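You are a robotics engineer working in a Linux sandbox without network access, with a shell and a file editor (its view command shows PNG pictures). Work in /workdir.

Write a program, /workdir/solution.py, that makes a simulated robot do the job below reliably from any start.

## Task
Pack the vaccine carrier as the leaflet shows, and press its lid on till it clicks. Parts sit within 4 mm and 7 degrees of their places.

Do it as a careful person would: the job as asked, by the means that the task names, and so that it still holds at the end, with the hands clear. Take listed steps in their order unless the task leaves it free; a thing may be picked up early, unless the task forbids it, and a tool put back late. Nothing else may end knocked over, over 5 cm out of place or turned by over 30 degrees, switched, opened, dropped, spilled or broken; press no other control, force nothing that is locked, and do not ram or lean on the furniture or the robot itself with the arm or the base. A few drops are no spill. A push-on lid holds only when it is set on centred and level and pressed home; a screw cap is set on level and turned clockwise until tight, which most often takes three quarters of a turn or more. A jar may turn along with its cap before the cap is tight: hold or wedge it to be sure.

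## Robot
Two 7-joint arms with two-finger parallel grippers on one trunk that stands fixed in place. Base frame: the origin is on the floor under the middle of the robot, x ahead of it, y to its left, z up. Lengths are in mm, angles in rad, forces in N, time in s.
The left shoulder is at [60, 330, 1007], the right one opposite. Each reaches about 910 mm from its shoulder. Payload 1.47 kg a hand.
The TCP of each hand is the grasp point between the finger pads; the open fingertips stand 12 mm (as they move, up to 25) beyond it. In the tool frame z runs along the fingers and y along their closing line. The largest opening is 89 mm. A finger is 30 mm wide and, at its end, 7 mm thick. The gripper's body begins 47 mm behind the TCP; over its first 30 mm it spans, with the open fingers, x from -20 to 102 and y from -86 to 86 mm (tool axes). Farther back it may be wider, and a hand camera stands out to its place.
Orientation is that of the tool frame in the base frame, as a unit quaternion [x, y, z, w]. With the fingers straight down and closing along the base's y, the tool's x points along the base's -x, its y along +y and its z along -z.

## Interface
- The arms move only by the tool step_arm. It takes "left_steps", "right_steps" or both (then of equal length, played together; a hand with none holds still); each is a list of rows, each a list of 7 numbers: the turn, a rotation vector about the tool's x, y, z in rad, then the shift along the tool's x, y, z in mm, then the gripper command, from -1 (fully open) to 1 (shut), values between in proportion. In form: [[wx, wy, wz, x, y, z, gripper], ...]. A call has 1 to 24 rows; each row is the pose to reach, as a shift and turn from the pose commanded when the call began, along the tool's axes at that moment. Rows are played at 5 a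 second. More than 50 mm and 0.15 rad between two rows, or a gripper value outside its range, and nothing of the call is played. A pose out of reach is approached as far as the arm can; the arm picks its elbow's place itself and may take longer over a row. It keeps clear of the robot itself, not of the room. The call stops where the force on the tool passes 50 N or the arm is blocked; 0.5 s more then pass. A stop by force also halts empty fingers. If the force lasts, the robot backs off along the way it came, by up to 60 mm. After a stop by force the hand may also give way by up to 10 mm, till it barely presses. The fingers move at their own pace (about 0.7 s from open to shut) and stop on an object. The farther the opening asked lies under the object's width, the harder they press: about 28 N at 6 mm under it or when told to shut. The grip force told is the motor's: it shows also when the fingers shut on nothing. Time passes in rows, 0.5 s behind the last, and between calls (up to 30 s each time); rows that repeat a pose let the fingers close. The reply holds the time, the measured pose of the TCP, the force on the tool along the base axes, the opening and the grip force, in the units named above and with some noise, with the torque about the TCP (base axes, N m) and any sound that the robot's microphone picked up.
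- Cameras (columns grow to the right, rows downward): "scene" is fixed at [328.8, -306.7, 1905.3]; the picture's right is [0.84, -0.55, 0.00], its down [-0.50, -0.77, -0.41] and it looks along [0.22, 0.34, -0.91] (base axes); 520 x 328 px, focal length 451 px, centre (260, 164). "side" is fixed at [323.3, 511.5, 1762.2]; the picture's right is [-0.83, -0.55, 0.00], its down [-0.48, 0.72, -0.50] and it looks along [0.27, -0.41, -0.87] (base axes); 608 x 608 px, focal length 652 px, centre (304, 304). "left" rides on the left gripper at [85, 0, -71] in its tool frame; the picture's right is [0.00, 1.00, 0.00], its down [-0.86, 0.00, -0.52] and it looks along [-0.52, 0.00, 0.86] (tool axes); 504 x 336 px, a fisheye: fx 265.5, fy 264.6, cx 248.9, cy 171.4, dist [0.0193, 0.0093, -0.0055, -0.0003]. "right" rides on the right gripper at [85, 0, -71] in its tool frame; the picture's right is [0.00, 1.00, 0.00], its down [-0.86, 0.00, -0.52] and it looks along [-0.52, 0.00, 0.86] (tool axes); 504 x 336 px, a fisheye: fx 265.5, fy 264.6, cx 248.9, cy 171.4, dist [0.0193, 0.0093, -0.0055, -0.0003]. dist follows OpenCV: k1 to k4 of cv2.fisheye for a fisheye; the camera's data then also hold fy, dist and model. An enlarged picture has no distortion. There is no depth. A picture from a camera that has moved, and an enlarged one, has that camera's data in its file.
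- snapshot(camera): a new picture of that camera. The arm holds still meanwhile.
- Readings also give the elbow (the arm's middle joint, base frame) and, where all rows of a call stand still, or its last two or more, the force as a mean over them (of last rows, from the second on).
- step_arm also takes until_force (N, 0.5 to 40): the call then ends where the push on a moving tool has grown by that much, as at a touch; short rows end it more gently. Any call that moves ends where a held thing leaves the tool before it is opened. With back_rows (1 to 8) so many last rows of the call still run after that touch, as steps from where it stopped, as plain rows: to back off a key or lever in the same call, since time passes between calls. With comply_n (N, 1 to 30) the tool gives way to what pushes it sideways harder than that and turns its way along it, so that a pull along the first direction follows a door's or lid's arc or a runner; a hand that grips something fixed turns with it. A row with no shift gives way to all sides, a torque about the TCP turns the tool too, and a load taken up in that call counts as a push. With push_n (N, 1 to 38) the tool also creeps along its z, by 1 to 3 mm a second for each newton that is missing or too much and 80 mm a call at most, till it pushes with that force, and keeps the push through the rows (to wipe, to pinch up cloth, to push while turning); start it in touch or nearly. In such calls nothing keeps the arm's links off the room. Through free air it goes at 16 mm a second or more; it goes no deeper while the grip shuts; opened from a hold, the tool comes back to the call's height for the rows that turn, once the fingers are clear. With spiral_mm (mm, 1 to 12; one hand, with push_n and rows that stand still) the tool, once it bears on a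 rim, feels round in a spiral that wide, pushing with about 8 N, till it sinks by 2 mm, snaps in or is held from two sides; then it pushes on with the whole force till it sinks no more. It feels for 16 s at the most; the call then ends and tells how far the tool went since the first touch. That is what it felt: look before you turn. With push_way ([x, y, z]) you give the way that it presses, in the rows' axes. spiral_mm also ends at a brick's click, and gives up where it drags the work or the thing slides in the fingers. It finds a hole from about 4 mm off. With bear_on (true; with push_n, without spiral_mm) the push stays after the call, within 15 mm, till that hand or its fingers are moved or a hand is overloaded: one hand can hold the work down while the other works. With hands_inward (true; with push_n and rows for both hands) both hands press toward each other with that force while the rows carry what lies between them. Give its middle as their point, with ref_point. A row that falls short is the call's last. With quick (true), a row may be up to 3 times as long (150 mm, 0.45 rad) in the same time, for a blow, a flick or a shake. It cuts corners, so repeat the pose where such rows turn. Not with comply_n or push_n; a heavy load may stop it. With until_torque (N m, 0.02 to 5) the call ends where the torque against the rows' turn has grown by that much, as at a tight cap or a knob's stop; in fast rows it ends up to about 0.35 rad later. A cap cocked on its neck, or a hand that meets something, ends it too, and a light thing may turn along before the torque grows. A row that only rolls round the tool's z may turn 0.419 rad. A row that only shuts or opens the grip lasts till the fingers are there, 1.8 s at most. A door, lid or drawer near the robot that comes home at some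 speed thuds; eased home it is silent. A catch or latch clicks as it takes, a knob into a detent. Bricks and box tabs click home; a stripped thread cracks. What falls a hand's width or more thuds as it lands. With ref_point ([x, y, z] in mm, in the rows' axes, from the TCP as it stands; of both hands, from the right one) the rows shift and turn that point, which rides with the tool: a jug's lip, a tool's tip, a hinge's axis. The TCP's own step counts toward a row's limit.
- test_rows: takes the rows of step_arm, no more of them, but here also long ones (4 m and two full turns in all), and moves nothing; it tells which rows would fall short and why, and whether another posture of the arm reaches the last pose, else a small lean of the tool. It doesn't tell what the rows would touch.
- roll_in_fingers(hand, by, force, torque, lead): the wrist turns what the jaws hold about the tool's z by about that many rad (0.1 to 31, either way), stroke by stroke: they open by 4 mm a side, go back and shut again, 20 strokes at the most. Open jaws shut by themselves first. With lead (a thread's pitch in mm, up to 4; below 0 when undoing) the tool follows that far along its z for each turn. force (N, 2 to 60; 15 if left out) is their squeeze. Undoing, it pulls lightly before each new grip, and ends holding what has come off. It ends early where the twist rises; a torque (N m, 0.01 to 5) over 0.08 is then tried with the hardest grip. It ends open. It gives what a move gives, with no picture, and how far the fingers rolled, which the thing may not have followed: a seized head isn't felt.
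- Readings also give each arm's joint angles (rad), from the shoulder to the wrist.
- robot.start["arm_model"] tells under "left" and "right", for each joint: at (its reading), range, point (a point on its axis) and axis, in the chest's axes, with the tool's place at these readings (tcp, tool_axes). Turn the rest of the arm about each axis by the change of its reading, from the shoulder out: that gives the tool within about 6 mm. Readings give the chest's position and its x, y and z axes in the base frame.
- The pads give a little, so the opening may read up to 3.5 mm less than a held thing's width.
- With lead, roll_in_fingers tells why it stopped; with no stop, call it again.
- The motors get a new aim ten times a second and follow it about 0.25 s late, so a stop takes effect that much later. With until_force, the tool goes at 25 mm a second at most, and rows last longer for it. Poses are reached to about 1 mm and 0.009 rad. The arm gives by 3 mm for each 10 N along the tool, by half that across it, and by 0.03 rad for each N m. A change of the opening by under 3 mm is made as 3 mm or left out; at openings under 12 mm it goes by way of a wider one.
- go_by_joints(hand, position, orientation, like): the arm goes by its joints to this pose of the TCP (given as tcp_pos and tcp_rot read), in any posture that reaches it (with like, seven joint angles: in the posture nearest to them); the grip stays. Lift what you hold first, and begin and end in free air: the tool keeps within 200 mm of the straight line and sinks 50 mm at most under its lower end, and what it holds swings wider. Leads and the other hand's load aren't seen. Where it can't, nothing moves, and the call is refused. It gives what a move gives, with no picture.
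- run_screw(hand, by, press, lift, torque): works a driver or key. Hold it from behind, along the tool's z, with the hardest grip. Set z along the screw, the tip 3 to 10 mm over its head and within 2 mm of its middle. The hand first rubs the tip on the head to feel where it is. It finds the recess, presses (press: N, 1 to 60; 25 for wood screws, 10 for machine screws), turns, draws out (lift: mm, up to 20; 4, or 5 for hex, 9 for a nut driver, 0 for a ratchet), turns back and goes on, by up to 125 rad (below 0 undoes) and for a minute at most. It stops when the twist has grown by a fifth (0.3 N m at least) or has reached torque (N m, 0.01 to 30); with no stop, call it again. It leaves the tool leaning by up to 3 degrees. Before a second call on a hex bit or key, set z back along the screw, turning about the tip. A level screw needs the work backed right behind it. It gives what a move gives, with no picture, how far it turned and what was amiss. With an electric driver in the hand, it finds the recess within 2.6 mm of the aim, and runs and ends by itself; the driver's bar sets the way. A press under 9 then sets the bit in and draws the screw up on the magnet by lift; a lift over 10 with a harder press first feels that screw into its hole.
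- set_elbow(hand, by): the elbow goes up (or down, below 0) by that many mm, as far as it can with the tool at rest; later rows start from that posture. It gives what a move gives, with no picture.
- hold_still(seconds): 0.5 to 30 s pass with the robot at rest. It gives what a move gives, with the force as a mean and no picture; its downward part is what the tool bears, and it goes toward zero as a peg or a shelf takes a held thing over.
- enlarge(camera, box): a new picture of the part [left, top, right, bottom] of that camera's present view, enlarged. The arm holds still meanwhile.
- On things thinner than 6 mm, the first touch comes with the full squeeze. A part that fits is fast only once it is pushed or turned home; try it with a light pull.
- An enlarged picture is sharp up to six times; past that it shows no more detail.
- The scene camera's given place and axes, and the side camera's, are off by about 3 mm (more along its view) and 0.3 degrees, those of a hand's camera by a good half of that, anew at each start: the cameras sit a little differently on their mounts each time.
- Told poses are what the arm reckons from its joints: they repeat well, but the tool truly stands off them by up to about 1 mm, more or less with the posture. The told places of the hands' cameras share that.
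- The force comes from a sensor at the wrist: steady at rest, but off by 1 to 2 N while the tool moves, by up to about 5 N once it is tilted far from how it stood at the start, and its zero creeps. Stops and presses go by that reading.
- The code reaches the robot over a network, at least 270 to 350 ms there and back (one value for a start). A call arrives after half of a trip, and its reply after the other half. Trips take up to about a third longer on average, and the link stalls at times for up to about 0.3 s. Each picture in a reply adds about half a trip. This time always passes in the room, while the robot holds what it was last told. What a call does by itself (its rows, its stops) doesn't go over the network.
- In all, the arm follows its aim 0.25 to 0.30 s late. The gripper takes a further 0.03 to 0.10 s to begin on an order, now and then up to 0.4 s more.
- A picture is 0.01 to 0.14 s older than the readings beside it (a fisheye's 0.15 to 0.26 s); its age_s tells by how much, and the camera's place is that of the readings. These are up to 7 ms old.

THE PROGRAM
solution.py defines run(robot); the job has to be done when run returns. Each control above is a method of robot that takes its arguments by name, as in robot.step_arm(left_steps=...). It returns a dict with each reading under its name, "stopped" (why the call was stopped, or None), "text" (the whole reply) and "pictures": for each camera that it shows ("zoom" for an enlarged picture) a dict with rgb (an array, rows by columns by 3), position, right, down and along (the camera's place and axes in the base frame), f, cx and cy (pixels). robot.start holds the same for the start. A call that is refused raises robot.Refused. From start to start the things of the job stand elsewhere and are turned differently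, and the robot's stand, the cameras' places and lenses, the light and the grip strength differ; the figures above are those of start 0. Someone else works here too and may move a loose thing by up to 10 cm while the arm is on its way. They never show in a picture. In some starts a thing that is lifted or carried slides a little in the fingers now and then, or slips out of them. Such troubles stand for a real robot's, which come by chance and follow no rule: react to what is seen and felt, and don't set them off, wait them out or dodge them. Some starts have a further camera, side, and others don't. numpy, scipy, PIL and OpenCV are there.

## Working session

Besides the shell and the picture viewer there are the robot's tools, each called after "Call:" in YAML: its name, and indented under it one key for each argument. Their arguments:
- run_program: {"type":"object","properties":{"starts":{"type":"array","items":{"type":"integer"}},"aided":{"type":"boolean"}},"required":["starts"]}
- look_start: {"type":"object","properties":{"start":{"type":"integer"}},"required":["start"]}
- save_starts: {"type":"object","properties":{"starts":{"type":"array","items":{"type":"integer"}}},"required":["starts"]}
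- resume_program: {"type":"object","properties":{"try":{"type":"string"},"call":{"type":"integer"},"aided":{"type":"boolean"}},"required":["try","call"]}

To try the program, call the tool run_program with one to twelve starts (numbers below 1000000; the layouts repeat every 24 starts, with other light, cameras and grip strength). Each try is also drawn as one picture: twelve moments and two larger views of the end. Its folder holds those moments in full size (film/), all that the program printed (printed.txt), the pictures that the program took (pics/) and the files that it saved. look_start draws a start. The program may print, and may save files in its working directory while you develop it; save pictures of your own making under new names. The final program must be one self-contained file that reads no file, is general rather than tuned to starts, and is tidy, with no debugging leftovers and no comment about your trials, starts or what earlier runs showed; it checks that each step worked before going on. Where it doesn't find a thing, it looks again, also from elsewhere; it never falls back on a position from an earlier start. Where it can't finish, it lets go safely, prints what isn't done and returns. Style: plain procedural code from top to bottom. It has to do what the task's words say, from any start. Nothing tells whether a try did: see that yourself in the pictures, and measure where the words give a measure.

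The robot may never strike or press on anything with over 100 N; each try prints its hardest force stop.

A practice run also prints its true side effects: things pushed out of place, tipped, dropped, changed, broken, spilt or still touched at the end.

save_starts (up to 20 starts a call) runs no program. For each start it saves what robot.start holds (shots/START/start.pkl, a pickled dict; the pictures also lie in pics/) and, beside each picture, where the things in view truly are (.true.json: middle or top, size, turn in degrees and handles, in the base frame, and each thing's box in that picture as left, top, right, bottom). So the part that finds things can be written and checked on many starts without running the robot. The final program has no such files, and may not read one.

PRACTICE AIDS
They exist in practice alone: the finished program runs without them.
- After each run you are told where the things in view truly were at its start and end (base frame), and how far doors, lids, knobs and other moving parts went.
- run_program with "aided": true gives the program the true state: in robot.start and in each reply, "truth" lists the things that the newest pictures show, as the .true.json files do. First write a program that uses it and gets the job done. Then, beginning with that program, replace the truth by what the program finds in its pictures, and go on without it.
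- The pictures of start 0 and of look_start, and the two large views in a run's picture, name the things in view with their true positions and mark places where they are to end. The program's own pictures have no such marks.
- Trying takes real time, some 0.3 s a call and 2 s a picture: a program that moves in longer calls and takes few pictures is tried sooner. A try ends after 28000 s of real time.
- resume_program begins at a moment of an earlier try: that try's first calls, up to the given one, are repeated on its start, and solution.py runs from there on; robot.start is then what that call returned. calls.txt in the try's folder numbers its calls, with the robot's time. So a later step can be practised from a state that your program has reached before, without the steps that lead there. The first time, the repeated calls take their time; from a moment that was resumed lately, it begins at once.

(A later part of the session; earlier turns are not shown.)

Call:
resume_program:
  try: "021_start14"
  call: 242

```text
start 14: the program ran to its end; ended at 445 s after 0 calls; force stops 0; side effects: none; picture: runs/023_start14/film.png
truly, at the start (base frame, mm): vaccine carrier middle [729.0, -57.0, 794.0], turned -88.0 degrees; ice pack middle [594.0, -269.0, 797.0], turned -80.0 degrees; ice pack middle [649.0, -259.0, 797.0], turned -80.0 degrees; ice pack middle [704.0, -248.0, 797.0], turned -80.0 degrees; ice pack middle [759.0, -238.0, 797.0], turned -80.0 degrees; vial holder middle [585.0, 325.0, 774.0], turned -88.0 degrees; temperature logger middle [631.0, 247.0, 771.0], turned 162.0 degrees; foam pad middle [591.0, 167.0, 756.0], turned -88.0 degrees; carrier lid middle [753.0, 252.0, 776.0], turned -88.0 degrees; ice pack rack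 middle [676.0, -253.0, 755.0], turned -80.0 degrees
truly, at the end (base frame, mm): vaccine carrier middle [592.0, -56.0, 794.0], turned -89.0 degrees; ice pack middle [653.0, -56.0, 812.0], turned 92.0 degrees; ice pack middle [592.0, -115.0, 812.0], turned 1.0 degrees; ice pack middle [592.0, 3.0, 812.0], turned 1.0 degrees; ice pack middle [533.0, -58.0, 812.0], turned 90.0 degrees; vial holder middle [593.0, -56.0, 790.0], turned -89.0 degrees; temperature logger middle [593.0, -56.0, 809.0], turned 135.0 degrees; foam pad middle [593.0, -57.0, 852.0], turned -90.0 degrees; carrier lid middle [754.0, 252.0, 776.0], turned -88.0 degrees; white kit tray middle [693.0, 250.0, 744.0], turned -88.0 degrees; green t-shirt middle [647.0, -513.0, 792.0], its own corners (two of the hem, then the upper outer ends) [[757.0, -488.0, 795.0], [754.0, -564.0, 789.0], [675.0, -580.0, 791.0], [678.0, -451.0, 792.0]], the middle of its top edge [759.0, -511.0, 791.0], 28% lying open; folded green t-shirt middle [666.0, -510.0, 771.0], turned -89.0 degrees; folded green t-shirt middle [665.0, -519.0, 750.0], turned -91.0 degrees; carrier leaflet middle [996.0, 30.0, 873.0], turned -91.0 degrees; ice pack rack middle [675.0, -254.0, 755.0], turned -80.0 degrees
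stopped: stopped in row 4 (left hand): the held thing left the tool; the commanded p | heard: None | [('left', 844.4, 0.0), ('right', 1020.9, 88.8)]
```

Call:
resume_program:
  try: "021_start18"
  call: 63

```text
start 18: the program ran to its end; ended at 125 s after 0 calls; force stops 0; side effects: none; picture: runs/024_start18/film.png
truly, at the start (base frame, mm): vaccine carrier middle [686.0, -43.0, 794.0], turned -90.0 degrees; ice pack middle [593.0, -224.0, 797.0], turned -100.0 degrees; ice pack middle [648.0, -233.0, 797.0], turned -100.0 degrees; ice pack middle [703.0, -243.0, 797.0], turned -100.0 degrees; ice pack middle [759.0, -253.0, 797.0], turned -100.0 degrees; vial holder middle [595.0, 316.0, 774.0], turned -88.0 degrees; temperature logger middle [586.0, 236.0, 771.0], turned -166.0 degrees; foam pad middle [601.0, 158.0, 756.0], turned -88.0 degrees; carrier lid middle [763.0, 243.0, 776.0], turned -88.0 degrees; green t-shirt middle [647.0, -513.0, 792.0], its own corners (two of the hem, then the upper outer ends) [[757.0, -488.0, 795.0], [754.0, -564.0, 789.0], [675.0, -580.0, 791.0], [678.0, -451.0, 792.0]], the middle of its top edge [759.0, -511.0, 791.0], 28% lying open; white kit tray middle [703.0, 240.0, 744.0], turned -88.0 degrees; folded green t-shirt middle [666.0, -510.0, 771.0], turned -89.0 degrees; folded green t-shirt middle [665.0, -519.0, 750.0], turned -91.0 degrees
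truly, at the end (base frame, mm): vaccine carrier middle [592.0, -41.0, 794.0], turned -90.0 degrees; ice pack middle [651.0, -41.0, 812.0], turned -89.0 degrees; ice pack middle [648.0, -235.0, 797.0], turned -101.0 degrees; ice pack middle [703.0, -243.0, 797.0], turned -100.0 degrees; ice pack middle [759.0, -253.0, 797.0], turned -100.0 degrees; vial holder middle [595.0, 316.0, 774.0], turned -88.0 degrees; temperature logger middle [586.0, 236.0, 771.0], turned -166.0 degrees; foam pad middle [601.0, 158.0, 756.0], turned -88.0 degrees; carrier lid middle [763.0, 243.0, 776.0], turned -88.0 degrees; ice pack rack middle [676.0, -238.0, 755.0], turned -100.0 degrees; green t-shirt middle [647.0, -513.0, 792.0], its own corners (two of the hem, then the upper outer ends) [[757.0, -488.0, 795.0], [754.0, -564.0, 789.0], [675.0, -580.0, 791.0], [678.0, -451.0, 792.0]], the middle of its top edge [759.0, -511.0, 791.0], 28% lying open; folded green t-shirt middle [666.0, -510.0, 771.0], turned -89.0 degrees; folded green t-shirt middle [665.0, -519.0, 750.0], turned -91.0 degrees; white kit tray middle [703.0, 240.0, 744.0], turned -88.0 degrees; carrier leaflet middle [1003.0, -23.0, 873.0], turned -90.0 degrees
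stopped: stopped in row 5 (right hand): the held thing left the tool; the commanded  | heard: None | [('left', 1020.2, 88.9), ('right', 916.0, 0.0)]
```

Call:
resume_program:
  try: "021_start23"
  call: 164

```text
start 23: the program ran to its end; ended at 303 s after 0 calls; force stops 0; side effects: none; picture: runs/025_start23/film.png
truly, at the start (base frame, mm): vaccine carrier middle [700.0, -166.0, 794.0], turned -79.0 degrees; ice pack middle [608.0, -366.0, 797.0], turned -102.0 degrees; ice pack middle [663.0, -378.0, 797.0], turned -102.0 degrees; ice pack middle [717.0, -390.0, 797.0], turned -102.0 degrees; ice pack middle [772.0, -402.0, 797.0], turned -102.0 degrees; vial holder middle [589.0, 226.0, 774.0], turned -86.0 degrees; temperature logger middle [594.0, 150.0, 771.0], turned -86.0 degrees; foam pad middle [599.0, 68.0, 756.0], turned -86.0 degrees; carrier lid middle [758.0, 156.0, 776.0], turned -86.0 degrees
truly, at the end (base frame, mm): vaccine carrier middle [590.0, -166.0, 794.0], turned -90.0 degrees; ice pack middle [650.0, -165.0, 812.0], turned -91.0 degrees; ice pack middle [591.0, -226.0, 812.0], turned 179.0 degrees; ice pack middle [589.0, -107.0, 812.0], turned 180.0 degrees; ice pack middle [530.0, -166.0, 812.0], turned -90.0 degrees; vial holder middle [588.0, 225.0, 774.0], turned -86.0 degrees; temperature logger middle [594.0, 150.0, 771.0], turned -86.0 degrees; foam pad middle [599.0, 68.0, 756.0], turned -86.0 degrees; carrier lid middle [758.0, 156.0, 776.0], turned -86.0 degrees; white kit tray middle [699.0, 152.0, 744.0], turned -86.0 degrees; green t-shirt middle [647.0, -613.0, 792.0], its own corners (two of the hem, then the upper outer ends) [[757.0, -588.0, 795.0], [754.0, -664.0, 789.0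], [675.0, -680.0, 791.0], [678.0, -551.0, 792.0]], the middle of its top edge [759.0, -611.0, 791.0], 28% lying open; ice pack rack middle [680.0, -382.0, 755.0], turned -102.0 degrees; folded green t-shirt middle [666.0, -610.0, 771.0], turned -89.0 degrees; folded green t-shirt middle [665.0, -619.0, 750.0], turned -91.0 degrees
stopped: stopped in row 4 (left hand): the held thing left the tool; the commanded p | heard: None | [('left', 842.1, 0.0), ('right', 1019.1, 88.9)]
```

```bash
cd /workdir && cp dev/final.py solution.py && md5sum solution.py runs/021_start23/solution.py dev/main.py && python -c "import solution"
```

```text
e703b3fe36bf8efcf3fac8145af20770  solution.py
e703b3fe36bf8efcf3fac8145af20770  runs/021_start23/solution.py
e703b3fe36bf8efcf3fac8145af20770  dev/main.py
```

```bash
cd /workdir && md5sum solution.py dev/main.py dev/final.py && python3 -m py_compile solution.py && echo compiled && wc -l solution.py && grep -nE "open\(|pickle|truth|imwrite|\.save\(" solution.py
```

```text
e703b3fe36bf8efcf3fac8145af20770  solution.py
e703b3fe36bf8efcf3fac8145af20770  dev/main.py
e703b3fe36bf8efcf3fac8145af20770  dev/final.py
compiled
880 solution.py
```

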